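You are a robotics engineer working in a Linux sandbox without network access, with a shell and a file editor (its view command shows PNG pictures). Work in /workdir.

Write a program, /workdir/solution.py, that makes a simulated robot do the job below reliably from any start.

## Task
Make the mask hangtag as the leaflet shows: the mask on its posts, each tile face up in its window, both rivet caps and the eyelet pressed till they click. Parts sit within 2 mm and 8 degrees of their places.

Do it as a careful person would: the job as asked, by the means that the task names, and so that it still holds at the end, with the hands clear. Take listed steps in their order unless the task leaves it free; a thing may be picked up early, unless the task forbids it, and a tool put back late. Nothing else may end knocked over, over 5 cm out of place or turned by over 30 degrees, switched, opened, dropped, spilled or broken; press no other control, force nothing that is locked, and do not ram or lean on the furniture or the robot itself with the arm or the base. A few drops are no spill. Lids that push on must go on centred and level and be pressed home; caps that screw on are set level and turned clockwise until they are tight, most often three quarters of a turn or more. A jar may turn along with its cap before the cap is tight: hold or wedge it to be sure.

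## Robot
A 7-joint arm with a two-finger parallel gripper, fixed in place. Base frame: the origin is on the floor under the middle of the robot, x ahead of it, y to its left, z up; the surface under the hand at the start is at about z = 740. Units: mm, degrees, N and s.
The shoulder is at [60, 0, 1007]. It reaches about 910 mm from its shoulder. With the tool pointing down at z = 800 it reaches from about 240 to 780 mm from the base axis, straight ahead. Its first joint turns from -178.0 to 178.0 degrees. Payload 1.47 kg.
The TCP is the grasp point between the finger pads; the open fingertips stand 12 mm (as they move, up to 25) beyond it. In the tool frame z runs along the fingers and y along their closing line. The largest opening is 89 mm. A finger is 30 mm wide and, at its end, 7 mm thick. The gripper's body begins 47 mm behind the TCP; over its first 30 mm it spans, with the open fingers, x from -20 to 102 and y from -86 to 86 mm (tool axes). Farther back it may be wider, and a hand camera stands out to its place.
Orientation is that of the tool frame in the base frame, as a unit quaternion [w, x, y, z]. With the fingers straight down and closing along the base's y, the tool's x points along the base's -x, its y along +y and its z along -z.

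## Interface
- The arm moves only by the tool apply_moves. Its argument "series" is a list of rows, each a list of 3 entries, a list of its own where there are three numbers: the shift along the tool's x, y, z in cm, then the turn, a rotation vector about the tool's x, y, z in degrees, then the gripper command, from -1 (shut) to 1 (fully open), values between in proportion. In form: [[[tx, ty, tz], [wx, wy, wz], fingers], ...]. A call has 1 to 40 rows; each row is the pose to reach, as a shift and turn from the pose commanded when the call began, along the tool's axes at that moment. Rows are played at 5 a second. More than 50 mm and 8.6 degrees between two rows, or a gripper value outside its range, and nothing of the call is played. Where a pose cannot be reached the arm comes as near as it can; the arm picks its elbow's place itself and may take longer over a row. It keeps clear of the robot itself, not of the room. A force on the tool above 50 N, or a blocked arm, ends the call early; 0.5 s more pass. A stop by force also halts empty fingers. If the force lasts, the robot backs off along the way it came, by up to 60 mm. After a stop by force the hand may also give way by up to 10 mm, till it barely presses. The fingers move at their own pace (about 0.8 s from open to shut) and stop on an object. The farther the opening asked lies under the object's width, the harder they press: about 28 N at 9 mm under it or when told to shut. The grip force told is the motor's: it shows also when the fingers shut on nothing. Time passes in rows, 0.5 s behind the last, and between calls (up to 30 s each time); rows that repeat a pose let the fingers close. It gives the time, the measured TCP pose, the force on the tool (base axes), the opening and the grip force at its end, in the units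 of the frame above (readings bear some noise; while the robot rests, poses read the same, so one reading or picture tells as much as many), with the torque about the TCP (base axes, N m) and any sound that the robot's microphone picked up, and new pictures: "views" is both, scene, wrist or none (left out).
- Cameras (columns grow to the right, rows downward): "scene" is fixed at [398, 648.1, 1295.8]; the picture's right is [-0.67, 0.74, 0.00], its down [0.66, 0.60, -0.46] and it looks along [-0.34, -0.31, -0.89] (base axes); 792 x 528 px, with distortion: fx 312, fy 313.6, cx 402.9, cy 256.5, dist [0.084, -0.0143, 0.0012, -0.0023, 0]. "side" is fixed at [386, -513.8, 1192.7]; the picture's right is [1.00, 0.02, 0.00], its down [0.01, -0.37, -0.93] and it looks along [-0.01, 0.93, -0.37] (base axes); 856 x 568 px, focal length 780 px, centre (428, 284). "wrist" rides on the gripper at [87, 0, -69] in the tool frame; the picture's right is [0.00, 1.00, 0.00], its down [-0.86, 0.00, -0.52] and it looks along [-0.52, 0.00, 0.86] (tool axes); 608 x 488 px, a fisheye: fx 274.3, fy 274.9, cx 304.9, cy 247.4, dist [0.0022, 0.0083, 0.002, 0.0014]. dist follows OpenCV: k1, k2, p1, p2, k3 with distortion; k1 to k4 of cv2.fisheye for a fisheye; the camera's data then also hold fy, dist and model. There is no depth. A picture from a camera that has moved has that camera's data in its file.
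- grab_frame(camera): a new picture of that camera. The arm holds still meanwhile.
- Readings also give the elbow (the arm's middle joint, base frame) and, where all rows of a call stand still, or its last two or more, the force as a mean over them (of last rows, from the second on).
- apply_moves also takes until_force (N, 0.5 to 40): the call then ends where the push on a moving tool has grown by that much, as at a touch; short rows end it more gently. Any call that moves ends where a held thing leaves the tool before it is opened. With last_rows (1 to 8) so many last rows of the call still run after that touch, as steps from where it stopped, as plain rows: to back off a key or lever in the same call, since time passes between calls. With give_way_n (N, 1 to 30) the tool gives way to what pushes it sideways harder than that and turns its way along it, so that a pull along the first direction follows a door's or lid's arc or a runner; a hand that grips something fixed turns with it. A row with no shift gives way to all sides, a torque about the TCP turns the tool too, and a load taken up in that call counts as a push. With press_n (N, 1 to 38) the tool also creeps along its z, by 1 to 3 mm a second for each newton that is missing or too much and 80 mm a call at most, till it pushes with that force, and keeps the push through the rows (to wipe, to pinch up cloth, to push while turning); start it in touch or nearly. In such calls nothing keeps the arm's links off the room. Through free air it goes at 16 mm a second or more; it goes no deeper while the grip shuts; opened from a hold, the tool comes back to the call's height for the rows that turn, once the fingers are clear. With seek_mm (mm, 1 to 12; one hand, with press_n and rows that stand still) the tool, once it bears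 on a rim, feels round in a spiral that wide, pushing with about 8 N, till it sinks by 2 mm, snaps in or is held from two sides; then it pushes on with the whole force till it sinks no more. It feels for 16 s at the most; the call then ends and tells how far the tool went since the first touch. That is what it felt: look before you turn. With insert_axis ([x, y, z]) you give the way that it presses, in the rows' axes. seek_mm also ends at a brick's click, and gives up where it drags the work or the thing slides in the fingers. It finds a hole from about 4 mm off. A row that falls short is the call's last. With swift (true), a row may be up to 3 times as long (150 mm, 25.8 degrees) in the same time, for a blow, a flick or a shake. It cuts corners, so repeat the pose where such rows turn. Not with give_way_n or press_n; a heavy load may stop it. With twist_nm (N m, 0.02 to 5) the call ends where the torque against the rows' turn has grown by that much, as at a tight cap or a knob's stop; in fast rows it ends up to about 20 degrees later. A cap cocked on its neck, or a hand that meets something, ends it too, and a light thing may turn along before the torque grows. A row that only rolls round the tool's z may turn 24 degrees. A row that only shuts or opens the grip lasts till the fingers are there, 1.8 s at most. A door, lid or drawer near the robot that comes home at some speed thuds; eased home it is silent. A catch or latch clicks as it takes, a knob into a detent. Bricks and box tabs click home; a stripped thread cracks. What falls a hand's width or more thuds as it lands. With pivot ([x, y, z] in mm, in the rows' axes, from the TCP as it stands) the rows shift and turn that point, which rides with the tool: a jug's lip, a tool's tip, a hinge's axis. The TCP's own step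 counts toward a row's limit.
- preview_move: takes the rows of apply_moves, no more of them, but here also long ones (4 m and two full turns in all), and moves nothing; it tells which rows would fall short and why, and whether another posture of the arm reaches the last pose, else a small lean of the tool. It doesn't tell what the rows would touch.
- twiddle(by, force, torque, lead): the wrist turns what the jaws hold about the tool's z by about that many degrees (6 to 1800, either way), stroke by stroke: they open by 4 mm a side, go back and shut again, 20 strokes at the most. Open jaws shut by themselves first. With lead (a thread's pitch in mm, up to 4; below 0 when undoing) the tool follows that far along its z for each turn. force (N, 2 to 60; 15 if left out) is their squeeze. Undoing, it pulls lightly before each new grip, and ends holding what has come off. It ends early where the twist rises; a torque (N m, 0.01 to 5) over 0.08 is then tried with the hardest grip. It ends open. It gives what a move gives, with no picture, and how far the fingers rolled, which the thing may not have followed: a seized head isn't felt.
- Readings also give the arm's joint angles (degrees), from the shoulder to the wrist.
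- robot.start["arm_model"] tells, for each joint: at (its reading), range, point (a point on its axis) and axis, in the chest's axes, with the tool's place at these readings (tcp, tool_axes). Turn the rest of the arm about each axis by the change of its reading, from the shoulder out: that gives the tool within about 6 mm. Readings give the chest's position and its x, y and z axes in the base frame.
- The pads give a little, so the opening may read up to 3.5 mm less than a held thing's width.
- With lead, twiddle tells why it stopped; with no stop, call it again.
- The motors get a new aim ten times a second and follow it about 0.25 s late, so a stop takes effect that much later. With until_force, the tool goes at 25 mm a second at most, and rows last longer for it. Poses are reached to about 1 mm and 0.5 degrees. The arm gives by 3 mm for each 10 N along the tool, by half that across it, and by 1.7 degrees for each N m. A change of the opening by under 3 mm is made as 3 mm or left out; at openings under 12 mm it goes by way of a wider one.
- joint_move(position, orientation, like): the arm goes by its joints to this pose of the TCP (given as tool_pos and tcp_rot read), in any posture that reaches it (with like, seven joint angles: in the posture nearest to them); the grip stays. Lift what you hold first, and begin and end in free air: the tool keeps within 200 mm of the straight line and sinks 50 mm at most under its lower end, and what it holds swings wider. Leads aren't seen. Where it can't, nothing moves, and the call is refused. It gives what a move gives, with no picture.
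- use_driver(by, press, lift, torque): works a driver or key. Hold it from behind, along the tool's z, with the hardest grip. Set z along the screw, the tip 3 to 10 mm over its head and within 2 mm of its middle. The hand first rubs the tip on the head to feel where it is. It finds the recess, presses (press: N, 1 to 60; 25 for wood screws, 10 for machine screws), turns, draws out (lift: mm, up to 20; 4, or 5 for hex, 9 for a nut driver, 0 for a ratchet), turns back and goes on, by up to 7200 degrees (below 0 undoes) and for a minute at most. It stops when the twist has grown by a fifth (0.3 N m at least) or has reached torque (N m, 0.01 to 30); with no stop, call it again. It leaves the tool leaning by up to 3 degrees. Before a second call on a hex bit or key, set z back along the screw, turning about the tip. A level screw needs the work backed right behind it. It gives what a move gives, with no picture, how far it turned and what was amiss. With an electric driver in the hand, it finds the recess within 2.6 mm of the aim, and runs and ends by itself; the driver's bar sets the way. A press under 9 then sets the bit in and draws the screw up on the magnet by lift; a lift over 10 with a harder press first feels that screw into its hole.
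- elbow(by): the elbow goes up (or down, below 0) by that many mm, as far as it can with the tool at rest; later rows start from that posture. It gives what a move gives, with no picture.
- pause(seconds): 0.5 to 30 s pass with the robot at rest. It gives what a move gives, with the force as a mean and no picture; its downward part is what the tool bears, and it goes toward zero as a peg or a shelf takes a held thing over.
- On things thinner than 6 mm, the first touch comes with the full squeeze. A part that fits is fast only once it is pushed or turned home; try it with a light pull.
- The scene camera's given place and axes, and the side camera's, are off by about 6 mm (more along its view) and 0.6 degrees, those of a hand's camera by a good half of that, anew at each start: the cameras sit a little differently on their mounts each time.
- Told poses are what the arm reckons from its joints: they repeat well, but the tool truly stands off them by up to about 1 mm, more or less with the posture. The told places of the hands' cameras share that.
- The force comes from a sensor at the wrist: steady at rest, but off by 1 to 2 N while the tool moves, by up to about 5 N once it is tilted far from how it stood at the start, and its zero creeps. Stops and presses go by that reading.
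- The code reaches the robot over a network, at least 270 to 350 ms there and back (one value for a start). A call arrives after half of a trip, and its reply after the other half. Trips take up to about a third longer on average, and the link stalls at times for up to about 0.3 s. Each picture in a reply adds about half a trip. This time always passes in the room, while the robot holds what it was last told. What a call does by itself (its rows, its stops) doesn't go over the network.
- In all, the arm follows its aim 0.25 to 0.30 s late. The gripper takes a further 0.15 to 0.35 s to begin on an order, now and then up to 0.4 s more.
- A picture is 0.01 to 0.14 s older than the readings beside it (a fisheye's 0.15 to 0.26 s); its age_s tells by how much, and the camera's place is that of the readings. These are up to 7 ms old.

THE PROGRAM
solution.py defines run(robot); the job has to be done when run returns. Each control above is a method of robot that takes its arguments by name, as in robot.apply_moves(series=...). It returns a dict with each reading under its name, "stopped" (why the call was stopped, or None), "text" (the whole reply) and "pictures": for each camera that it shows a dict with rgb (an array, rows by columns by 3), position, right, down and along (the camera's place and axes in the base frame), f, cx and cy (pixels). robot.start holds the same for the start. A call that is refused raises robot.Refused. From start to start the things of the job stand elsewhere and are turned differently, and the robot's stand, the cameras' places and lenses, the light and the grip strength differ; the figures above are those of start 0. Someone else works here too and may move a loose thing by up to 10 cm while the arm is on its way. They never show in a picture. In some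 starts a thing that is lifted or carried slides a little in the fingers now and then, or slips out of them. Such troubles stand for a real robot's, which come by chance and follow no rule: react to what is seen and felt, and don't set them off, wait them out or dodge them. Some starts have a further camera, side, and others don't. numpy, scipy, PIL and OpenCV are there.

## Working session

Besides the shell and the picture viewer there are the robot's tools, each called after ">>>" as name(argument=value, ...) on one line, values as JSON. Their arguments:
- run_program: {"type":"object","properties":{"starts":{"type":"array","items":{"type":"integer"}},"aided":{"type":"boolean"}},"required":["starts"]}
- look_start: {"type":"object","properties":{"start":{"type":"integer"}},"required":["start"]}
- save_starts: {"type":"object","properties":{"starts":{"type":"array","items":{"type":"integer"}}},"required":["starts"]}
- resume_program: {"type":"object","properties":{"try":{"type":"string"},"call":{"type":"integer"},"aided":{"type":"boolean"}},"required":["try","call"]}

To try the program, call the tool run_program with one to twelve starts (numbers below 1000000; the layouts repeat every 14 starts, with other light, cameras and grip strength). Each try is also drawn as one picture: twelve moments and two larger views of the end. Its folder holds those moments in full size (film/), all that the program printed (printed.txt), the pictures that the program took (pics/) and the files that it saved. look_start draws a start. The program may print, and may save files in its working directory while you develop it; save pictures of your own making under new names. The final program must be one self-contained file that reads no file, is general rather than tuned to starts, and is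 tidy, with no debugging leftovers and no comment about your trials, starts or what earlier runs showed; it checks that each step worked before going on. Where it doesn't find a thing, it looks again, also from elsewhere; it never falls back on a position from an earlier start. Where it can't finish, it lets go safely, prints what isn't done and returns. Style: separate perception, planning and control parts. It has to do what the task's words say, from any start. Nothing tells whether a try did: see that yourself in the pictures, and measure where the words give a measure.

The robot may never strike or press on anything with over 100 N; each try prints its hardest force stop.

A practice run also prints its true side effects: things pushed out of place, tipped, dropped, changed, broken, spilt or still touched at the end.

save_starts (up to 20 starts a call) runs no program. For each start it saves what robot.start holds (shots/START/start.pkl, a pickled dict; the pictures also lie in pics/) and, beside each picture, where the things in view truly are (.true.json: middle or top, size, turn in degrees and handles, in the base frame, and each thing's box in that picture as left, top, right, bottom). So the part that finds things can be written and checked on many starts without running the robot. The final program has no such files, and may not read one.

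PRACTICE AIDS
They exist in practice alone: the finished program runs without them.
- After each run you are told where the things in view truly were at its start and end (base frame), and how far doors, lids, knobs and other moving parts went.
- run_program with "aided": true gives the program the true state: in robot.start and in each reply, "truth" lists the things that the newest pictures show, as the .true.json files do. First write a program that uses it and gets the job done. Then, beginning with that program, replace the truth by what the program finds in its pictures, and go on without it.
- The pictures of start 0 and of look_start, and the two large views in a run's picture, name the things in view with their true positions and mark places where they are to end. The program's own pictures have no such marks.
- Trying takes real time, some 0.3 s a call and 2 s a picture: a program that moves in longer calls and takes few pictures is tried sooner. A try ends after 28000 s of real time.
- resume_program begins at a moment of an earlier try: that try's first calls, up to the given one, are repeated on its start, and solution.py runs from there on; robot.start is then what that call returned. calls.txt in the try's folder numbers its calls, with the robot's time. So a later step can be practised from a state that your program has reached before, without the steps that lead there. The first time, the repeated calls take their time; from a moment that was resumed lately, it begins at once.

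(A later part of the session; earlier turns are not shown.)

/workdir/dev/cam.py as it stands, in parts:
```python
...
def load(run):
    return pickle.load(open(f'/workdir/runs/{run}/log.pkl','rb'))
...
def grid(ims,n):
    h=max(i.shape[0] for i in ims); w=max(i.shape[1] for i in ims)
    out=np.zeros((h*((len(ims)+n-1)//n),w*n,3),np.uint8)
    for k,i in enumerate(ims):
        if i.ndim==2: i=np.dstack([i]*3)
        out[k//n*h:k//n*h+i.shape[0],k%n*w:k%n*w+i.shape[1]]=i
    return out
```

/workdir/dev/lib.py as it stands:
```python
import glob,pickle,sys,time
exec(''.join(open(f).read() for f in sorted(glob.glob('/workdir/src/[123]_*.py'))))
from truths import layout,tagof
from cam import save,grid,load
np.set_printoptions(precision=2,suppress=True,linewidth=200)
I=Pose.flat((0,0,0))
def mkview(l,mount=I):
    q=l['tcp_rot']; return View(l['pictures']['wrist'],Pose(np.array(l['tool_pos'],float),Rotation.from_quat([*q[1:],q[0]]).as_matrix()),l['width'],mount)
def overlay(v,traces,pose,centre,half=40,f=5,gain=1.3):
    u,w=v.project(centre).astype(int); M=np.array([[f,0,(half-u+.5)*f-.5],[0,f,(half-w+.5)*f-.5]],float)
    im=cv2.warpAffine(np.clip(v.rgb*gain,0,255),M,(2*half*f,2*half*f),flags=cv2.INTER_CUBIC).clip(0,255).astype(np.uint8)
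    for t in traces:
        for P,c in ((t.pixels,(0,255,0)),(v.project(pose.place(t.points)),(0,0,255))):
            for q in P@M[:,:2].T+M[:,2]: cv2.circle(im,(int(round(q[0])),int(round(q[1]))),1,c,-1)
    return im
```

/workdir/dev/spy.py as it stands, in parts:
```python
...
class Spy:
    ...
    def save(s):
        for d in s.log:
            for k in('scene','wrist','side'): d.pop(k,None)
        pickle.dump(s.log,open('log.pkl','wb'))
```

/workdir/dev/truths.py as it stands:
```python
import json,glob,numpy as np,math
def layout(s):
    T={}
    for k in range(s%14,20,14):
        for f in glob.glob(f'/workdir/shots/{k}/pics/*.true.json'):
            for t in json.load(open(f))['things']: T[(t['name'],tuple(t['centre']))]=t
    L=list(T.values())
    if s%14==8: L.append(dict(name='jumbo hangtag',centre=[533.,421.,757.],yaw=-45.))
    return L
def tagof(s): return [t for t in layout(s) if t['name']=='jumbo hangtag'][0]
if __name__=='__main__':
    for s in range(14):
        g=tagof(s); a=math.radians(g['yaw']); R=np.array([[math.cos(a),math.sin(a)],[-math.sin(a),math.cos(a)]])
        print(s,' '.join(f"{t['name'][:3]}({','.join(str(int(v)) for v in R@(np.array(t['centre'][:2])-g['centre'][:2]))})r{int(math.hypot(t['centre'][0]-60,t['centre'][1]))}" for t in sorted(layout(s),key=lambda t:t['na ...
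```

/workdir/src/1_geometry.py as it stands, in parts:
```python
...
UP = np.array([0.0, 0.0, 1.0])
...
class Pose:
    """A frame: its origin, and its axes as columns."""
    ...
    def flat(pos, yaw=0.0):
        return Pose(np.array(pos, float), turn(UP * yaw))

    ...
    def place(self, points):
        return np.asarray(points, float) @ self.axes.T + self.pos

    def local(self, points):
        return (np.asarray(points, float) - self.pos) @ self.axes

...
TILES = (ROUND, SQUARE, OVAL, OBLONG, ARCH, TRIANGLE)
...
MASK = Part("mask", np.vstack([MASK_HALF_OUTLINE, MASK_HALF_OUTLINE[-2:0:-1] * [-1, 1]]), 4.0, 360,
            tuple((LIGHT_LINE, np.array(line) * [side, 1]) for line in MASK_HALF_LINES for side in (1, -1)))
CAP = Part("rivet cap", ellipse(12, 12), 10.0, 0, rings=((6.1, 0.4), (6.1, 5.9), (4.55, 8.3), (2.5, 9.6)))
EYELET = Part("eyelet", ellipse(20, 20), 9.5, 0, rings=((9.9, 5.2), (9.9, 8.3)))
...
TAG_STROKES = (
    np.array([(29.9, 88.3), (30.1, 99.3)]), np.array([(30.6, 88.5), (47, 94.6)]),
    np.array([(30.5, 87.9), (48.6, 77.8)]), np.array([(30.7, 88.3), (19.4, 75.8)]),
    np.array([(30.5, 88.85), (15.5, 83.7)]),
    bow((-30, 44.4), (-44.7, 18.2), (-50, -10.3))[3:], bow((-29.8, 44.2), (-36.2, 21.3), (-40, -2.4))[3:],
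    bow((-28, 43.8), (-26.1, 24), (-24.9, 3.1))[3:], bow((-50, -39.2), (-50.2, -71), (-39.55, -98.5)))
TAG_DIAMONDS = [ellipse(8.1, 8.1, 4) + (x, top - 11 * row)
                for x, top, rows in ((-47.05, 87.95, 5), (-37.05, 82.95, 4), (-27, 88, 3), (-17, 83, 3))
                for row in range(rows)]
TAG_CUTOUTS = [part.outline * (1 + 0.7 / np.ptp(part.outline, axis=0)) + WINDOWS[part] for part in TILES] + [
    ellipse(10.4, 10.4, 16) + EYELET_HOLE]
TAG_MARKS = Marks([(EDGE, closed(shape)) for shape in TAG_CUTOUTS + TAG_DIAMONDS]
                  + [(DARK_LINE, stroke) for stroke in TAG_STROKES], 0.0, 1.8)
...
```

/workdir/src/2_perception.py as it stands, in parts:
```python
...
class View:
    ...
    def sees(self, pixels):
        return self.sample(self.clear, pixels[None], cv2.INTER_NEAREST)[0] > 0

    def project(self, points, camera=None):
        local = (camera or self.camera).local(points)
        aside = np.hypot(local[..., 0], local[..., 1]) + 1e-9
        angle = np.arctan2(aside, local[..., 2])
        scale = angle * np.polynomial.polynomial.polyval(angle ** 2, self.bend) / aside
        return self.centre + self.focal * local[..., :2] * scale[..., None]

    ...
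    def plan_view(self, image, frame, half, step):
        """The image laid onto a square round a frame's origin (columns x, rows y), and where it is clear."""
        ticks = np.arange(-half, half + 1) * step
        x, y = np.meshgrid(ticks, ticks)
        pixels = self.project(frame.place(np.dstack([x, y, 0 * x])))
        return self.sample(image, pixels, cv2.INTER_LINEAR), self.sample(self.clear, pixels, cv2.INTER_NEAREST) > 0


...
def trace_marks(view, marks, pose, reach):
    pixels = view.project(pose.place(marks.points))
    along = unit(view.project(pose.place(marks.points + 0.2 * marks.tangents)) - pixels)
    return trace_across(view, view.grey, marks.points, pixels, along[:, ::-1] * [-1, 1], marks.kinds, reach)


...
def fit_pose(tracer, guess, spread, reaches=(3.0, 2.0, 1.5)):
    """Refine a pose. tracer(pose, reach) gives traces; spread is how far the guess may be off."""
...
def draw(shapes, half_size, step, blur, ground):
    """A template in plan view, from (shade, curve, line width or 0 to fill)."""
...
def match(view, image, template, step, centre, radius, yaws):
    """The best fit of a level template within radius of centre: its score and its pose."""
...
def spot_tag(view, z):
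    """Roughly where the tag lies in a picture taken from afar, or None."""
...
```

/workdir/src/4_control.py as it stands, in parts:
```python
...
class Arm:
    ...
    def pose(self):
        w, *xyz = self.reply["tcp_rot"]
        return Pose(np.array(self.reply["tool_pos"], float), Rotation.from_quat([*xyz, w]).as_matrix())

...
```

>>> run_program(starts=[3,4,5,6,7,8,9,10,11,12,13,14], aided=true)

```text
start 3: the program crashed; ended at 12 s after 4 calls; force stops 0; side effects: none; picture: runs/008_start3/film.png
truly, at the start (base frame, mm): chipboard mask middle [389.0, 615.0, 756.0], turned -45.0 degrees; round tile middle [556.0, 369.0, 745.0], turned 79.0 degrees; square tile middle [586.0, 339.0, 745.0], turned -82.0 degrees; oval tile middle [506.0, 284.0, 745.0], turned -144.0 degrees; oblong tile middle [763.0, 303.0, 745.0], turned 75.0 degrees; arched tile middle [637.0, 196.0, 745.0], turned 8.0 degrees; triangular tile middle [659.0, 252.0, 745.0], turned 58.0 degrees; rivet cap middle [300.0, 759.0, 745.0], turned 166.0 degrees; rivet cap middle [183.0, 514.0, 745.0], turned -92.0 degrees; eyelet middle [270.0, 672.0, 745.0], turned -51.0 degrees; jumbo hangtag middle [498.0, 456.0, 757.0], turned -45.0 degrees
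truly, at the end (base frame, mm): chipboard mask middle [389.0, 615.0, 756.0], turned -45.0 degrees; round tile middle [556.0, 369.0, 745.0], turned 79.0 degrees; square tile middle [586.0, 339.0, 745.0], turned -82.0 degrees; oval tile middle [506.0, 284.0, 745.0], turned -144.0 degrees; oblong tile middle [763.0, 303.0, 745.0], turned 75.0 degrees; arched tile middle [637.0, 196.0, 745.0], turned 8.0 degrees; triangular tile middle [659.0, 252.0, 745.0], turned 58.0 degrees; rivet cap middle [300.0, 759.0, 745.0], turned 166.0 degrees; rivet cap middle [183.0, 514.0, 745.0], turned -92.0 degrees; eyelet middle [270.0, 672.0, 745.0], turned -51.0 degrees; jumbo hangtag middle [498.0, 456.0, 757.0], turned -45.0 degrees; hangtag leaflet middle [745.0, 615.0, 873.0], turned -37.0 degrees
Traceback (most recent call last):
  File "solution.py", line 622, in run
    try: work(spy)
         ~~~~^^^^^
  File "solution.py", line 646, in work
    m,tag=calibrate(V,S); tidy()
          ~~~~~~~~~^^^^^
  File "solution.py", line 468, in calibrate
    traces = [trace_marks(view, TAG_MARKS, pose, 1.5) for view, pose in zip(views, seen)]
              ~~~~~~~~~~~^^^^^^^^^^^^^^^^^^^^^^^^^^^^
  File "solution.py", line 332, in trace_marks
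    pixels = view.project(pose.place(marks.points))
                          ^^^^^^^^^^
AttributeError: 'NoneType' object has no attribute 'place'

start 4: the program ran to its end; ended at 75 s after 30 calls; force stops 0; side effects: none; picture: runs/008_start4/film.png
truly, at the start (base frame, mm): chipboard mask middle [329.0, 473.0, 756.0], turned -44.0 degrees; round tile middle [256.0, 339.0, 745.0], turned 74.0 degrees; square tile middle [559.0, 29.0, 745.0], turned -178.0 degrees; oval tile middle [550.0, 262.0, 745.0], turned -138.0 degrees; oblong tile middle [676.0, 47.0, 745.0], turned 40.0 degrees; arched tile middle [480.0, 195.0, 745.0], turned 142.0 degrees; triangular tile middle [576.0, 81.0, 745.0], turned 82.0 degrees; rivet cap middle [206.0, 286.0, 745.0], turned -103.0 degrees; rivet cap middle [260.0, 396.0, 745.0], turned 147.0 degrees; eyelet middle [349.0, 408.0, 745.0], turned 97.0 degrees; jumbo hangtag middle [428.0, 315.0, 757.0], turned -45.0 degrees; spacer middle [711.0, -138.0, 744.0], turned -45.0 degrees; blue ring middle [778.0, -85.0, 749.0], turned -45.0 degrees; spacer middle [757.0, -184.0, 744.0], turned -45.0 degrees
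truly, at the end (base frame, mm): chipboard mask middle [329.0, 473.0, 756.0], turned -44.0 degrees; round tile middle [256.0, 339.0, 745.0], turned 74.0 degrees; square tile middle [559.0, 29.0, 745.0], turned -178.0 degrees; oval tile middle [550.0, 262.0, 745.0], turned -138.0 degrees; oblong tile middle [676.0, 47.0, 745.0], turned 40.0 degrees; arched tile middle [480.0, 195.0, 745.0], turned 142.0 degrees; triangular tile middle [576.0, 81.0, 745.0], turned 82.0 degrees; rivet cap middle [206.0, 286.0, 745.0], turned -103.0 degrees; rivet cap middle [260.0, 396.0, 745.0], turned 147.0 degrees; eyelet middle [349.0, 408.0, 745.0], turned 97.0 degrees; blue ring middle [778.0, -85.0, 749.0], turned -45.0 degrees; green ring middle [841.0, -21.0, 749.0], turned -45.0 degrees; spacer middle [711.0, -138.0, 744.0], turned -45.0 degrees; spacer middle [757.0, -184.0, 744.0], turned -45.0 degrees; screw handle middle [849.0, -155.0, 767.0], turned -45.0 degrees; red ring middle [905.0, -84.0, 749.0], turned -45.0 degrees
tag z 754.9 seen 747.4012749103865
[ 1.84  1.94 -7.6 ] [-0.26 -0.17 -0.14]

start 5: the program ran to its end; ended at 81 s after 29 calls; force stops 0; side effects: none; picture: runs/008_start5/film.png
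truly, at the start (base frame, mm): chipboard mask middle [351.0, 495.0, 756.0], turned -47.0 degrees; round tile middle [319.0, 406.0, 745.0], turned -128.0 degrees; square tile middle [597.0, 316.0, 745.0], turned 112.0 degrees; oval tile middle [548.0, 186.0, 745.0], turned 139.0 degrees; oblong tile middle [747.0, 96.0, 745.0], turned -117.0 degrees; arched tile middle [454.0, 114.0, 745.0], turned 129.0 degrees; triangular tile middle [630.0, 222.0, 745.0], turned 42.0 degrees; rivet cap middle [432.0, 479.0, 745.0], turned 29.0 degrees; rivet cap middle [288.0, 356.0, 745.0], turned -2.0 degrees; eyelet middle [288.0, 438.0, 745.0], turned 68.0 degrees; jumbo hangtag middle [463.0, 350.0, 757.0], turned -45.0 degrees
truly, at the end (base frame, mm): chipboard mask middle [351.0, 495.0, 756.0], turned -47.0 degrees; round tile middle [319.0, 406.0, 745.0], turned -128.0 degrees; square tile middle [597.0, 316.0, 745.0], turned 112.0 degrees; oval tile middle [548.0, 186.0, 745.0], turned 139.0 degrees; oblong tile middle [747.0, 96.0, 745.0], turned -117.0 degrees; arched tile middle [454.0, 114.0, 745.0], turned 129.0 degrees; triangular tile middle [630.0, 222.0, 745.0], turned 42.0 degrees; rivet cap middle [432.0, 479.0, 745.0], turned 29.0 degrees; rivet cap middle [288.0, 356.0, 745.0], turned -2.0 degrees; eyelet middle [288.0, 438.0, 745.0], turned 68.0 degrees; green ring middle [877.0, 14.0, 749.0], turned -45.0 degrees; blue ring middle [813.0, -49.0, 749.0], turned -45.0 degrees; spacer middle [746.0, -102.0, 744.0], turned -45.0 degrees; red ring middle [940.0, -49.0, 749.0], turned -45.0 degrees; spacer middle [792.0, -148.0, 744.0], turned -45.0 degrees; screw handle middle [884.0, -120.0, 767.0], turned -45.0 degrees
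tag z 755.0 seen 750.8322576643495
[ 1.2   3.63 -2.68] [-0.04  0.06  0.04]

start 6: the program ran to its end; ended at 78 s after 27 calls; force stops 0; side effects: none; picture: runs/008_start6/film.png
truly, at the start (base frame, mm): chipboard mask middle [285.0, 654.0, 756.0], turned -35.0 degrees; round tile middle [243.0, 499.0, 745.0], turned -159.0 degrees; square tile middle [548.0, 403.0, 745.0], turned 79.0 degrees; oval tile middle [602.0, 233.0, 745.0], turned -58.0 degrees; oblong tile middle [634.0, 393.0, 745.0], turned -6.0 degrees; arched tile middle [474.0, 376.0, 745.0], turned -6.0 degrees; triangular tile middle [450.0, 277.0, 745.0], turned 58.0 degrees; rivet cap middle [554.0, 501.0, 745.0], turned -60.0 degrees; rivet cap middle [180.0, 450.0, 745.0], turned -55.0 degrees; eyelet middle [277.0, 380.0, 745.0], turned -96.0 degrees; jumbo hangtag middle [392.0, 492.0, 757.0], turned -45.0 degrees
truly, at the end (base frame, mm): chipboard mask middle [285.0, 654.0, 756.0], turned -35.0 degrees; round tile middle [243.0, 499.0, 745.0], turned -159.0 degrees; square tile middle [548.0, 403.0, 745.0], turned 79.0 degrees; oval tile middle [602.0, 233.0, 745.0], turned -58.0 degrees; oblong tile middle [634.0, 393.0, 745.0], turned -6.0 degrees; arched tile middle [474.0, 376.0, 745.0], turned -6.0 degrees; triangular tile middle [450.0, 277.0, 745.0], turned 58.0 degrees; rivet cap middle [554.0, 501.0, 745.0], turned -60.0 degrees; rivet cap middle [180.0, 450.0, 745.0], turned -55.0 degrees; eyelet middle [277.0, 380.0, 745.0], turned -96.0 degrees; blue ring middle [742.0, 92.0, 749.0], turned -45.0 degrees; spacer middle [675.0, 39.0, 744.0], turned -45.0 degrees; green ring middle [806.0, 156.0, 749.0], turned -45.0 degrees; spacer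 middle [721.0, -7.0, 744.0], turned -45.0 degrees; screw handle middle [813.0, 22.0, 767.0], turned -45.0 degrees; red ring middle [870.0, 92.0, 749.0], turned -45.0 degrees
tag z 755.0999999999999 seen 754.0542699711228
[ 1.01  0.91 -0.72] [-0.21 -0.02 -0.03]

start 7: the program ran to its end; ended at 78 s after 30 calls; force stops 0; side effects: none; picture: runs/008_start7/film.png
truly, at the start (base frame, mm): chipboard mask middle [389.0, 545.0, 756.0], turned -45.0 degrees; round tile middle [702.0, 133.0, 745.0], turned -45.0 degrees; square tile middle [527.0, 213.0, 745.0], turned 113.0 degrees; oval tile middle [603.0, 77.0, 745.0], turned 116.0 degrees; oblong tile middle [357.0, 385.0, 745.0], turned 26.0 degrees; arched tile middle [757.0, 260.0, 745.0], turned -174.0 degrees; triangular tile middle [628.0, 300.0, 745.0], turned -11.0 degrees; rivet cap middle [403.0, 459.0, 745.0], turned 146.0 degrees; rivet cap middle [261.0, 472.0, 745.0], turned 73.0 degrees; eyelet middle [290.0, 593.0, 745.0], turned -54.0 degrees; jumbo hangtag middle [498.0, 386.0, 757.0], turned -45.0 degrees
truly, at the end (base frame, mm): chipboard mask middle [389.0, 545.0, 756.0], turned -45.0 degrees; round tile middle [702.0, 133.0, 745.0], turned -45.0 degrees; square tile middle [527.0, 213.0, 745.0], turned 113.0 degrees; oval tile middle [603.0, 77.0, 745.0], turned 116.0 degrees; oblong tile middle [357.0, 385.0, 745.0], turned 26.0 degrees; arched tile middle [757.0, 260.0, 745.0], turned -174.0 degrees; triangular tile middle [628.0, 300.0, 745.0], turned -11.0 degrees; rivet cap middle [403.0, 459.0, 745.0], turned 146.0 degrees; rivet cap middle [261.0, 472.0, 745.0], turned 73.0 degrees; eyelet middle [290.0, 593.0, 745.0], turned -54.0 degrees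; blue ring middle [849.0, -14.0, 749.0], turned -45.0 degrees; spacer middle [781.0, -67.0, 744.0], turned -45.0 degrees; green ring middle [912.0, 50.0, 749.0], turned -45.0 degrees; spacer middle [827.0, -113.0, 744.0], turned -45.0 degrees; screw handle middle [919.0, -84.0, 767.0], turned -45.0 degrees; red ring middle [976.0, -14.0, 749.0], turned -45.0 degrees
tag z 754.6999999999999 seen 758.2140553884295
[-2.35 -0.72  3.66] [-0.07  0.36  0.23]

start 8: the program ran to its end; ended at 74 s after 27 calls; force stops 0; side effects: none; picture: runs/008_start8/film.png
truly, at the start (base frame, mm): chipboard mask middle [424.0, 578.0, 756.0], turned -22.0 degrees; round tile middle [647.0, 273.0, 745.0], turned 8.0 degrees; square tile middle [711.0, 259.0, 745.0], turned -17.0 degrees; oval tile middle [547.0, 238.0, 745.0], turned -127.0 degrees; oblong tile middle [383.0, 452.0, 745.0], turned 8.0 degrees; arched tile middle [515.0, 550.0, 745.0], turned -125.0 degrees; triangular tile middle [604.0, 219.0, 745.0], turned 122.0 degrees; rivet cap middle [368.0, 361.0, 745.0], turned -132.0 degrees; rivet cap middle [343.0, 608.0, 745.0], turned 57.0 degrees; eyelet middle [241.0, 551.0, 745.0], turned -105.0 degrees
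truly, at the end (base frame, mm): chipboard mask middle [424.0, 578.0, 756.0], turned -22.0 degrees; round tile middle [647.0, 273.0, 745.0], turned 8.0 degrees; square tile middle [711.0, 259.0, 745.0], turned -17.0 degrees; oval tile middle [547.0, 238.0, 745.0], turned -127.0 degrees; oblong tile middle [383.0, 452.0, 745.0], turned 8.0 degrees; arched tile middle [515.0, 550.0, 745.0], turned -125.0 degrees; triangular tile middle [604.0, 219.0, 745.0], turned 122.0 degrees; rivet cap middle [368.0, 361.0, 745.0], turned -132.0 degrees; rivet cap middle [343.0, 608.0, 745.0], turned 57.0 degrees; eyelet middle [241.0, 551.0, 745.0], turned -105.0 degrees; jumbo hangtag middle [534.0, 421.0, 757.0], turned -45.0 degrees; blue ring middle [884.0, 22.0, 749.0], turned -45.0 degrees; green ring middle [947.0, 85.0, 749.0], turned -45.0 degrees; spacer middle [817.0, -31.0, 744.0], turned -45.0 degrees; spacer middle [863.0, -77.0, 744.0], turned -45.0 degrees; red ring middle [1011.0, 22.0, 749.0], turned -45.0 degrees
tag z 755.3 seen 753.547130041371
[-1.27 -0.11 -2.07] [-0.38 -0.06  0.  ]

start 9: the program ran to its end; ended at 70 s after 28 calls; force stops 0; side effects: none; picture: runs/008_start9/film.png
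truly, at the start (base frame, mm): chipboard mask middle [380.0, 617.0, 756.0], turned -47.0 degrees; round tile middle [373.0, 319.0, 745.0], turned -56.0 degrees; square tile middle [274.0, 403.0, 745.0], turned -81.0 degrees; oval tile middle [567.0, 227.0, 745.0], turned 63.0 degrees; oblong tile middle [559.0, 110.0, 745.0], turned -133.0 degrees; arched tile middle [653.0, 323.0, 745.0], turned 5.0 degrees; triangular tile middle [493.0, 288.0, 745.0], turned -173.0 degrees; rivet cap middle [262.0, 696.0, 745.0], turned -153.0 degrees; rivet cap middle [291.0, 488.0, 745.0], turned 165.0 degrees; eyelet middle [238.0, 455.0, 745.0], turned -41.0 degrees; jumbo hangtag middle [498.0, 456.0, 757.0], turned -45.0 degrees
truly, at the end (base frame, mm): chipboard mask middle [380.0, 617.0, 756.0], turned -47.0 degrees; round tile middle [373.0, 319.0, 745.0], turned -56.0 degrees; square tile middle [274.0, 403.0, 745.0], turned -81.0 degrees; oval tile middle [567.0, 227.0, 745.0], turned 63.0 degrees; oblong tile middle [559.0, 110.0, 745.0], turned -133.0 degrees; arched tile middle [653.0, 323.0, 745.0], turned 5.0 degrees; triangular tile middle [493.0, 288.0, 745.0], turned -173.0 degrees; rivet cap middle [262.0, 696.0, 745.0], turned -153.0 degrees; rivet cap middle [291.0, 488.0, 745.0], turned 165.0 degrees; eyelet middle [238.0, 455.0, 745.0], turned -41.0 degrees; spacer middle [781.0, 4.0, 744.0], turned -45.0 degrees; blue ring middle [849.0, 57.0, 749.0], turned -45.0 degrees; spacer middle [827.0, -42.0, 744.0], turned -45.0 degrees; jumbo hangtag middle [498.0, 456.0, 757.0], turned -45.0 degrees; green ring middle [912.0, 121.0, 749.0], turned -45.0 degrees; spacer middle [873.0, -88.0, 744.0], turned -45.0 degrees
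tag z 755.0999999999999 seen 756.3844181915438
[-0.29  3.51  3.61] [-0.27  0.15  0.08]

start 10: the program ran to its end; ended at 71 s after 28 calls; force stops 0; side effects: none; picture: runs/008_start10/film.png
truly, at the start (base frame, mm): chipboard mask middle [389.0, 615.0, 756.0], turned -45.0 degrees; round tile middle [392.0, 499.0, 745.0], turned -38.0 degrees; square tile middle [669.0, 248.0, 745.0], turned -142.0 degrees; oval tile middle [352.0, 341.0, 745.0], turned -116.0 degrees; oblong tile middle [553.0, 158.0, 745.0], turned 145.0 degrees; arched tile middle [799.0, 315.0, 745.0], turned -150.0 degrees; triangular tile middle [588.0, 280.0, 745.0], turned -93.0 degrees; rivet cap middle [463.0, 260.0, 745.0], turned -30.0 degrees; rivet cap middle [308.0, 502.0, 745.0], turned 171.0 degrees; eyelet middle [282.0, 455.0, 745.0], turned -73.0 degrees; jumbo hangtag middle [498.0, 456.0, 757.0], turned -45.0 degrees
truly, at the end (base frame, mm): chipboard mask middle [389.0, 615.0, 756.0], turned -45.0 degrees; round tile middle [392.0, 499.0, 745.0], turned -38.0 degrees; square tile middle [669.0, 248.0, 745.0], turned -142.0 degrees; oval tile middle [352.0, 341.0, 745.0], turned -116.0 degrees; oblong tile middle [553.0, 158.0, 745.0], turned 145.0 degrees; arched tile middle [799.0, 315.0, 745.0], turned -150.0 degrees; triangular tile middle [588.0, 280.0, 745.0], turned -93.0 degrees; rivet cap middle [416.0, 315.0, 745.0], turned -30.0 degrees; rivet cap middle [308.0, 502.0, 745.0], turned 171.0 degrees; eyelet middle [282.0, 455.0, 745.0], turned -73.0 degrees; green ring middle [912.0, 121.0, 749.0], turned -45.0 degrees; blue ring middle [849.0, 57.0, 749.0], turned -45.0 degrees; jumbo hangtag middle [498.0, 456.0,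 757.0], turned -45.0 degrees; spacer middle [781.0, 4.0, 744.0], turned -45.0 degrees; spacer middle [827.0, -42.0, 744.0], turned -45.0 degrees; red ring middle [976.0, 57.0, 749.0], turned -45.0 degrees
tag z 754.6999999999999 seen 753.3029103422024
[ 0.62  0.52 -1.29] [-0.18  0.06  0.04]

start 11: the program ran to its end; ended at 74 s after 29 calls; force stops 0; side effects: none; picture: runs/008_start11/film.png
truly, at the start (base frame, mm): chipboard mask middle [283.0, 580.0, 756.0], turned -45.0 degrees; round tile middle [433.0, 215.0, 745.0], turned 101.0 degrees; square tile middle [503.0, 385.0, 745.0], turned -32.0 degrees; oval tile middle [625.0, 214.0, 745.0], turned -154.0 degrees; oblong tile middle [549.0, 211.0, 745.0], turned -88.0 degrees; arched tile middle [316.0, 506.0, 745.0], turned -19.0 degrees; triangular tile middle [551.0, 125.0, 745.0], turned -14.0 degrees; rivet cap middle [255.0, 443.0, 745.0], turned 30.0 degrees; rivet cap middle [154.0, 646.0, 745.0], turned -73.0 degrees; eyelet middle [165.0, 699.0, 745.0], turned 40.0 degrees; jumbo hangtag middle [392.0, 421.0, 757.0], turned -45.0 degrees; hangtag leaflet middle [558.0, 670.0, 873.0], turned -41.0 degrees
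truly, at the end (base frame, mm): chipboard mask middle [283.0, 580.0, 756.0], turned -45.0 degrees; round tile middle [433.0, 215.0, 745.0], turned 101.0 degrees; square tile middle [503.0, 385.0, 745.0], turned -32.0 degrees; oval tile middle [625.0, 214.0, 745.0], turned -154.0 degrees; oblong tile middle [549.0, 211.0, 745.0], turned -88.0 degrees; arched tile middle [316.0, 506.0, 745.0], turned -19.0 degrees; triangular tile middle [551.0, 125.0, 745.0], turned -14.0 degrees; rivet cap middle [255.0, 443.0, 745.0], turned 30.0 degrees; rivet cap middle [154.0, 646.0, 745.0], turned -73.0 degrees; eyelet middle [165.0, 699.0, 745.0], turned 40.0 degrees; spacer middle [675.0, -32.0, 744.0], turned -45.0 degrees; blue ring middle [742.0, 22.0, 749.0], turned -45.0 degrees; green ring middle [806.0, 85.0, 749.0], turned -45.0 degrees; spacer middle [721.0, -77.0, 744.0], turned -45.0 degrees; screw handle middle [813.0, -49.0, 767.0], turned -45.0 degrees; spacer middle [767.0, -123.0, 744.0], turned -45.0 degrees
tag z 754.6999999999999 seen 758.7884823269841
[-0.04  2.96  6.58] [-0.16  0.22  0.11]

start 12: the program ran to its end; ended at 77 s after 30 calls; force stops 0; side effects: none; picture: runs/008_start12/film.png
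truly, at the start (base frame, mm): chipboard mask middle [251.0, 535.0, 756.0], turned -50.0 degrees; round tile middle [360.0, 537.0, 745.0], turned -67.0 degrees; square tile middle [178.0, 294.0, 745.0], turned 83.0 degrees; oval tile middle [601.0, 91.0, 745.0], turned -133.0 degrees; oblong tile middle [539.0, 225.0, 745.0], turned -29.0 degrees; arched tile middle [372.0, 240.0, 745.0], turned 77.0 degrees; triangular tile middle [436.0, 251.0, 745.0], turned 84.0 degrees; rivet cap middle [-18.0, 519.0, 745.0], turned 41.0 degrees; rivet cap middle [225.0, 291.0, 745.0], turned -38.0 degrees; eyelet middle [159.0, 368.0, 745.0], turned -46.0 degrees; jumbo hangtag middle [357.0, 386.0, 757.0], turned -45.0 degrees
truly, at the end (base frame, mm): chipboard mask middle [251.0, 535.0, 756.0], turned -50.0 degrees; round tile middle [360.0, 537.0, 745.0], turned -67.0 degrees; square tile middle [178.0, 294.0, 745.0], turned 83.0 degrees; oval tile middle [601.0, 91.0, 745.0], turned -133.0 degrees; oblong tile middle [539.0, 225.0, 745.0], turned -29.0 degrees; arched tile middle [372.0, 240.0, 745.0], turned 77.0 degrees; triangular tile middle [436.0, 251.0, 745.0], turned 84.0 degrees; rivet cap middle [-18.0, 519.0, 745.0], turned 41.0 degrees; rivet cap middle [225.0, 291.0, 745.0], turned -38.0 degrees; eyelet middle [159.0, 368.0, 745.0], turned -46.0 degrees; blue ring middle [707.0, -14.0, 749.0], turned -45.0 degrees; spacer middle [640.0, -67.0, 744.0], turned -45.0 degrees; green ring middle [771.0, 50.0, 749.0], turned -45.0 degrees; spacer middle [686.0, -113.0, 744.0], turned -45.0 degrees; screw handle middle [778.0, -85.0, 767.0], turned -45.0 degrees; red ring middle [834.0, -14.0, 749.0], turned -45.0 degrees
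tag z 755.0999999999999 seen 757.1586287160117
[2.48 0.52 2.69] [-0.12  0.18  0.07]

start 13: the program ran to its end; ended at 77 s after 31 calls; force stops 0; side effects: none; picture: runs/008_start13/film.png
truly, at the start (base frame, mm): chipboard mask middle [560.0, 310.0, 756.0], turned -90.0 degrees; round tile middle [484.0, -93.0, 745.0], turned -100.0 degrees; square tile middle [640.0, -255.0, 745.0], turned -46.0 degrees; oval tile middle [338.0, -10.0, 745.0], turned -177.0 degrees; oblong tile middle [642.0, 31.0, 745.0], turned -173.0 degrees; arched tile middle [340.0, -79.0, 745.0], turned -169.0 degrees; triangular tile middle [499.0, -5.0, 745.0], turned 165.0 degrees; rivet cap middle [375.0, 256.0, 745.0], turned -83.0 degrees; rivet cap middle [548.0, -3.0, 745.0], turned -8.0 degrees; eyelet middle [478.0, 253.0, 745.0], turned 168.0 degrees; jumbo hangtag middle [525.0, 120.0, 757.0], turned -90.0 degrees
truly, at the end (base frame, mm): chipboard mask middle [560.0, 310.0, 756.0], turned -90.0 degrees; round tile middle [484.0, -93.0, 745.0], turned -100.0 degrees; square tile middle [640.0, -255.0, 745.0], turned -46.0 degrees; oval tile middle [338.0, -10.0, 745.0], turned -177.0 degrees; oblong tile middle [642.0, 31.0, 745.0], turned -173.0 degrees; arched tile middle [340.0, -79.0, 745.0], turned -169.0 degrees; triangular tile middle [499.0, -5.0, 745.0], turned 165.0 degrees; rivet cap middle [375.0, 256.0, 745.0], turned -83.0 degrees; rivet cap middle [548.0, -3.0, 745.0], turned -8.0 degrees; eyelet middle [478.0, 253.0, 745.0], turned 168.0 degrees; green ring middle [580.0, -410.0, 749.0], turned -90.0 degrees; blue ring middle [490.0, -410.0, 749.0], turned -90.0 degrees; red ring middle [580.0, -500.0, 749.0],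 turned -90.0 degrees; spacer middle [405.0, -400.0, 744.0], turned -90.0 degrees; hangtag leaflet middle [806.0, 0.0, 873.0], turned -99.0 degrees; screw handle middle [490.0, -510.0, 767.0], turned -90.0 degrees
tag z 755.3 seen 753.6762452420628
[ 0.25 -1.23 -2.62] [-0.1  -0.16 -0.08]

start 14: the program ran to its end; ended at 74 s after 29 calls; force stops 0; side effects: none; picture: runs/008_start14/film.png
truly, at the start (base frame, mm): chipboard mask middle [283.0, 509.0, 756.0], turned -45.0 degrees; round tile middle [500.0, 92.0, 745.0], turned 174.0 degrees; square tile middle [433.0, 79.0, 745.0], turned 79.0 degrees; oval tile middle [539.0, 231.0, 745.0], turned 63.0 degrees; oblong tile middle [481.0, 213.0, 745.0], turned 136.0 degrees; arched tile middle [592.0, 131.0, 745.0], turned 61.0 degrees; triangular tile middle [396.0, 187.0, 745.0], turned 113.0 degrees; rivet cap middle [472.0, 259.0, 745.0], turned -121.0 degrees; rivet cap middle [171.0, 306.0, 745.0], turned 133.0 degrees; eyelet middle [162.0, 531.0, 745.0], turned 36.0 degrees; spacer middle [675.0, -102.0, 744.0], turned -45.0 degrees; blue ring middle [742.0, -49.0, 749.0], turned -45.0 degrees; spacer middle [721.0, -148.0, 744.0], turned -45.0 degrees; jumbo hangtag middle [392.0, 350.0, 757.0], turned -45.0 degrees
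truly, at the end (base frame, mm): chipboard mask middle [283.0, 509.0, 756.0], turned -45.0 degrees; round tile middle [500.0, 92.0, 745.0], turned 174.0 degrees; square tile middle [433.0, 79.0, 745.0], turned 79.0 degrees; oval tile middle [539.0, 231.0, 745.0], turned 63.0 degrees; oblong tile middle [481.0, 213.0, 745.0], turned 136.0 degrees; arched tile middle [592.0, 131.0, 745.0], turned 61.0 degrees; triangular tile middle [396.0, 187.0, 745.0], turned 113.0 degrees; rivet cap middle [472.0, 259.0, 745.0], turned -121.0 degrees; rivet cap middle [171.0, 306.0, 745.0], turned 133.0 degrees; eyelet middle [162.0, 531.0, 745.0], turned 36.0 degrees; blue ring middle [742.0, -49.0, 749.0], turned -45.0 degrees; green ring middle [806.0, 14.0, 749.0], turned -45.0 degrees; spacer middle [675.0, -102.0, 744.0], turned -45.0 degrees; jumbo hangtag middle [392.0, 350.0, 757.0], turned -45.0 degrees; spacer middle [721.0, -148.0, 744.0], turned -45.0 degrees; red ring middle [870.0, -49.0, 749.0], turned -45.0 degrees
tag z 755.0 seen 752.9542066036499
[ 2.42 -0.28 -2.54] [-0.18  0.09 -0.  ]
```

```bash
cd /workdir; python3 - <<'E'
import sys; sys.path.insert(0,'dev')
from lib import *
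L=load('008_start3'); ims=[]
tag=spot_tag(mkview(L[0]),755); print(tag.pos,tag.yaw)
for l in L[1:]:
    if l['pictures']:
        v=mkview(l); ims.append(v.rgb.astype(np.uint8))
        shapes = [(0.0, shape, 0) for shape in TAG_CUTOUTS + TAG_DIAMONDS] + [(0.0, s, 1.8) for s in TAG_STROKES]
        sc, g = match(v, v.grey, draw(shapes, (54, 104), 1.0, 0.8, 1.0), 1.0, tag.pos, 25, tag.yaw + np.arange(-8, 9))
        fit = fit_pose(lambda pose, reach: [trace_marks(v, TAG_MARKS, pose, reach)], g,(3, 3, 5, 0.5, 0.5, 2),(6, 4, 2.5, 1.5))
        print(sc,g.pos,g.yaw,fit.pose.pos,fit.count,fit.share)
save('a.png',grid(ims,3))
ims=[]
for r in ['007_start1','007_start2']+['008_start%d'%k for k in range(4,15)]:
    L=load(r); S=[l for l in L if l.get('tag')=='survey' and l['pictures']]
    ims.append(cv2.resize(S[7]['pictures']['wrist']['rgb'],None,fx=.62,fy=.62,interpolation=cv2.INTER_AREA))
save('b.png',grid(ims,5))
E
```

```text
[484.24 450.8  755.  ] -44.00000000000002
0.44841212034225464 [493.32 457.32 755.  ] -44.00000000000002 [493.56 457.83 753.77] 84 0.1990521327014218
0.44415199756622314 [494.14 459.28 755.  ] -45.00000000000003 [494.58 457.68 752.67] 125 0.2962085308056872
0.3634338080883026 [496.81 459.5  755.  ] -44.00000000000002 [495.89 458.38 753.75] 118 0.2796208530805687
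```

View /workdir/v/a.png

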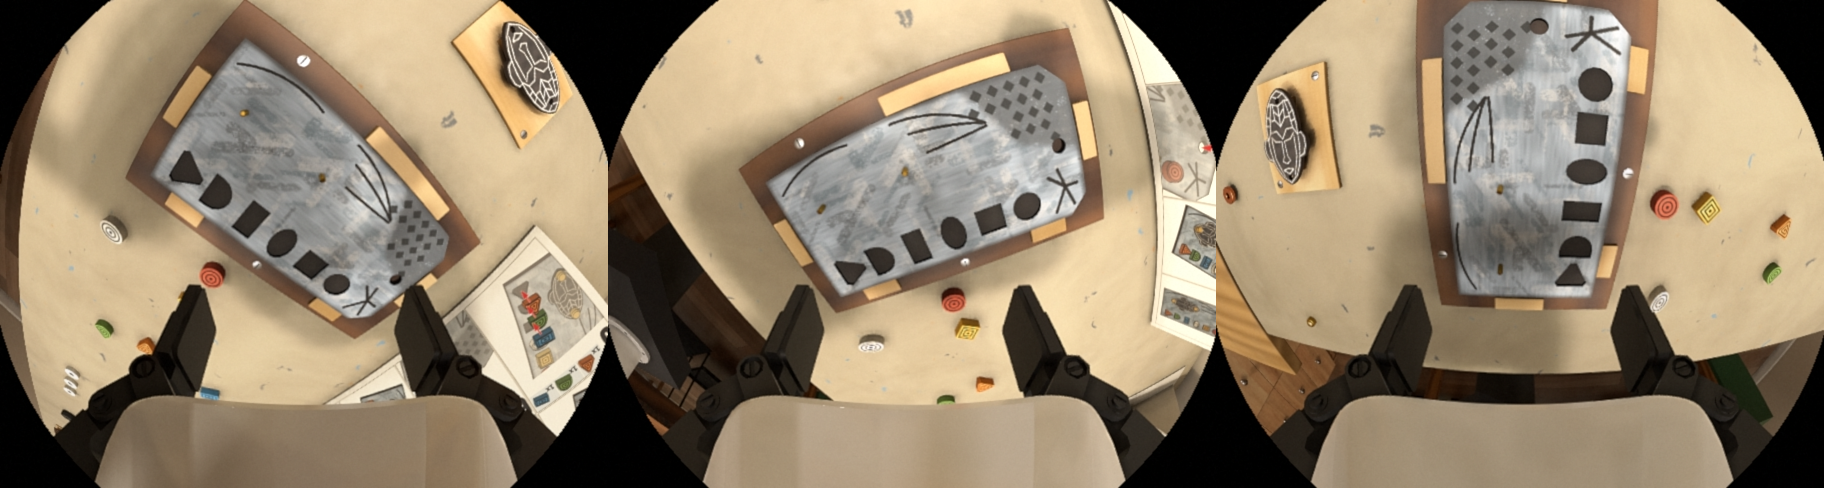

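View /workdir/v/b.png

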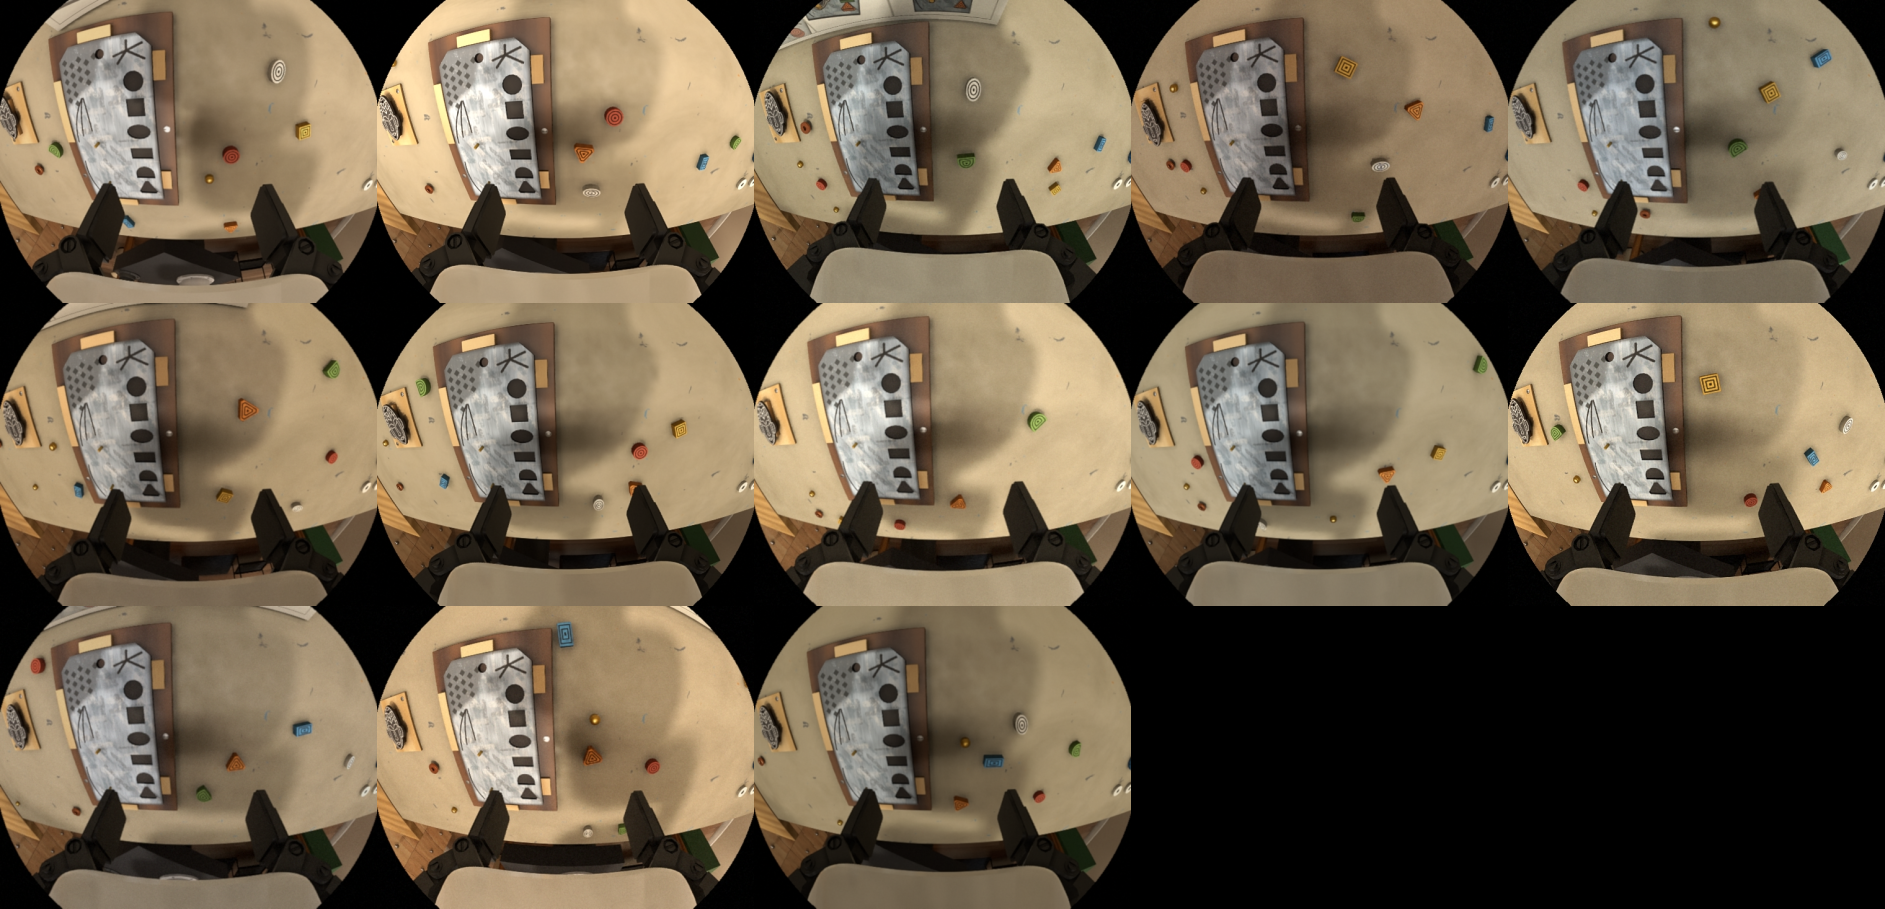

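```bash
cd /workdir; python3 - <<'E'
import sys; sys.path.insert(0,'dev')
from lib import *
L=load('008_start3'); ims=[]
tag=spot_tag(mkview(L[0]),755); print(tag.pos,tag.yaw)
shapes = [(0.0, shape, 0) for shape in TAG_CUTOUTS + TAG_DIAMONDS] + [(0.0, s, 1.8) for s in TAG_STROKES]
T=draw(shapes, (54, 104), 1.0, 0.8, 1.0)
for l in L[1:]:
    if l['pictures']:
        v=mkview(l); t=time.time()
        R=[match(v, v.grey, T, 1.0, tag.pos+UP*dz, 35, tag.yaw + np.arange(-8, 9)) for dz in range(-20,21,4)]
        print([round(r[0],2) for r in R],time.time()-t)
        sc,g=max(R,key=lambda r:r[0])
        fit = fit_pose(lambda pose, reach: [trace_marks(v, TAG_MARKS, pose, reach)], g,(3, 3, 5, 0.5, 0.5, 2),(6, 4, 2.5, 1.5))
        print(sc,g.pos,g.yaw,fit.pose.pos,fit.count,fit.share)
E
```

```text
[484.24 450.8  755.  ] -44.00000000000002
[0.54, 0.66, 0.76, 0.73, 0.56, 0.45, 0.38, 0.33, 0.29, 0.27, 0.26] 0.522960901260376
0.7640938758850098 [500.5  455.75 743.  ] -45.00000000000003 [499.2  455.3  745.33] 421 0.9976303317535545
[0.57, 0.68, 0.79, 0.73, 0.55, 0.44, 0.37, 0.29, 0.25, 0.23, 0.21] 0.504296064376831
0.7894017696380615 [498.38 453.63 743.  ] -45.00000000000003 [498.05 454.03 744.84] 422 1.0
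[0.45, 0.55, 0.64, 0.59, 0.44, 0.36, 0.3, 0.23, 0.18, 0.14, 0.12] 0.5313029289245605
0.6378331780433655 [496.26 454.33 743.  ] -45.00000000000003 [496.66 454.68 744.65] 409 0.9691943127962085
```

```bash
cd /workdir; cat >> dev/lib.py <<'E'
RUNS=['007_start1','007_start2']+['008_start%d'%k for k in range(4,15)]
NAMES={p.name:p for p in TILES+(CAP,EYELET)}; NAMES['chipboard mask']=MASK
def data(r,kinds=('survey','hover')):
    L=load(r); mp,ma,tp,ty=L[0]['cal']; m=Pose(mp,ma); tag=Pose.flat(tp,ty)
    T=[(NAMES[t['name']],Pose.flat([*t['centre'][:2],tp[2]-15+(14 if 'mask' in t['name'] else 0)],t['yaw'])) for t in L[0]['T'] if t['name'] in NAMES]
    V=[(l['tag'],mkview(l,m)) for l in L if l.get('tag','').split(' ')[0] in kinds and l['pictures']]
    return tag,T,V
E
python3 - <<'E'
import sys; sys.path.insert(0,'dev')
from lib import *
rows={p:[] for p in NAMES.values()}; col={p:[] for p in NAMES.values()}
for r in RUNS:
    tag,T,V=data(r,('survey',))
    for p,P in T:
        c=P.pos+UP*p.height
        vs=[v for _,v in V if v.sees(v.project(P.place(p.hull))).all()]
        if not vs: print(r,p.name,'unseen',tag.local(P.pos)); continue
        v=min(vs,key=lambda v:np.linalg.norm(v.camera.pos-c))
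        im,cl=v.plan_view(v.rgb,Pose.flat(c),50 if p is not MASK else 50,.4 if p is not MASK else 1)
        rows[p].append(np.clip(im[::-1]*1.2,0,255).astype(np.uint8))
        lg=np.log(im+8); ch=np.dstack([lg[...,0]-lg[...,1],lg[...,1]-lg[...,2],lg[...,1]])
        ring=np.r_[ch[0],ch[-1],ch[:,0],ch[:,-1]]
        col[p].append(np.r_[ch[40:61,40:61].mean((0,1))-np.median(ring,0),np.linalg.norm(v.camera.pos-c),np.median(ring,0)[:2]])
for p in col: a=np.array(col[p]); print(p.name,len(a),a.min(0),a.mean(0),a.max(0))
save('a.png',np.vstack([grid((rows[p]+[rows[p][0]*0]*9)[:18],18) for p in rows]))
E
```

```text
round tile 13 [  0.52   0.06  -0.79 181.09   0.08   0.19] [  0.61   0.08  -0.69 197.14   0.13   0.24] [  0.64   0.12  -0.61 216.09   0.16   0.27]
square tile 13 [  0.14   0.61  -0.34 177.39   0.08   0.2 ] [  0.18   0.67  -0.15 196.09   0.14   0.25] [  0.22   0.82  -0.03 211.51   0.16   0.28]
oval tile 13 [ -0.09  -0.15  -0.02 181.17   0.07   0.18] [ -0.05  -0.1    0.11 197.52   0.13   0.24] [ -0.03  -0.08   0.23 214.93   0.18   0.29]
oblong tile 13 [ -0.47  -0.39  -0.43 176.     0.08   0.19] [ -0.45  -0.37  -0.29 198.04   0.13   0.24] [ -0.43  -0.36  -0.2  229.24   0.17   0.28]
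arched tile 13 [ -0.28   0.38  -0.28 176.34   0.09   0.21] [ -0.25   0.4   -0.19 198.93   0.13   0.24] [ -0.23   0.45  -0.05 233.33   0.16   0.27]
triangular tile 13 [  0.27   0.41  -0.47 181.83   0.08   0.18] [  0.37   0.49  -0.33 198.16   0.13   0.24] [  0.41   0.58  -0.27 219.51   0.2    0.31]
rivet cap 26 [  0.11   0.37  -0.43 175.96   0.08   0.2 ] [  0.15   0.59  -0.2  198.45   0.13   0.24] [  0.2    0.75   0.   232.19   0.18   0.3 ]
eyelet 13 [  0.32   0.22  -1.03 186.69   0.08   0.2 ] [  0.44   0.33  -0.74 199.63   0.13   0.24] [  0.56   0.47  -0.42 217.81   0.16   0.28]
mask 13 [ -0.04  -0.13  -0.71 182.72   0.09   0.2 ] [ -0.03  -0.13  -0.53 194.81   0.13   0.25] [ -0.02  -0.12  -0.39 203.35   0.17   0.28]
```

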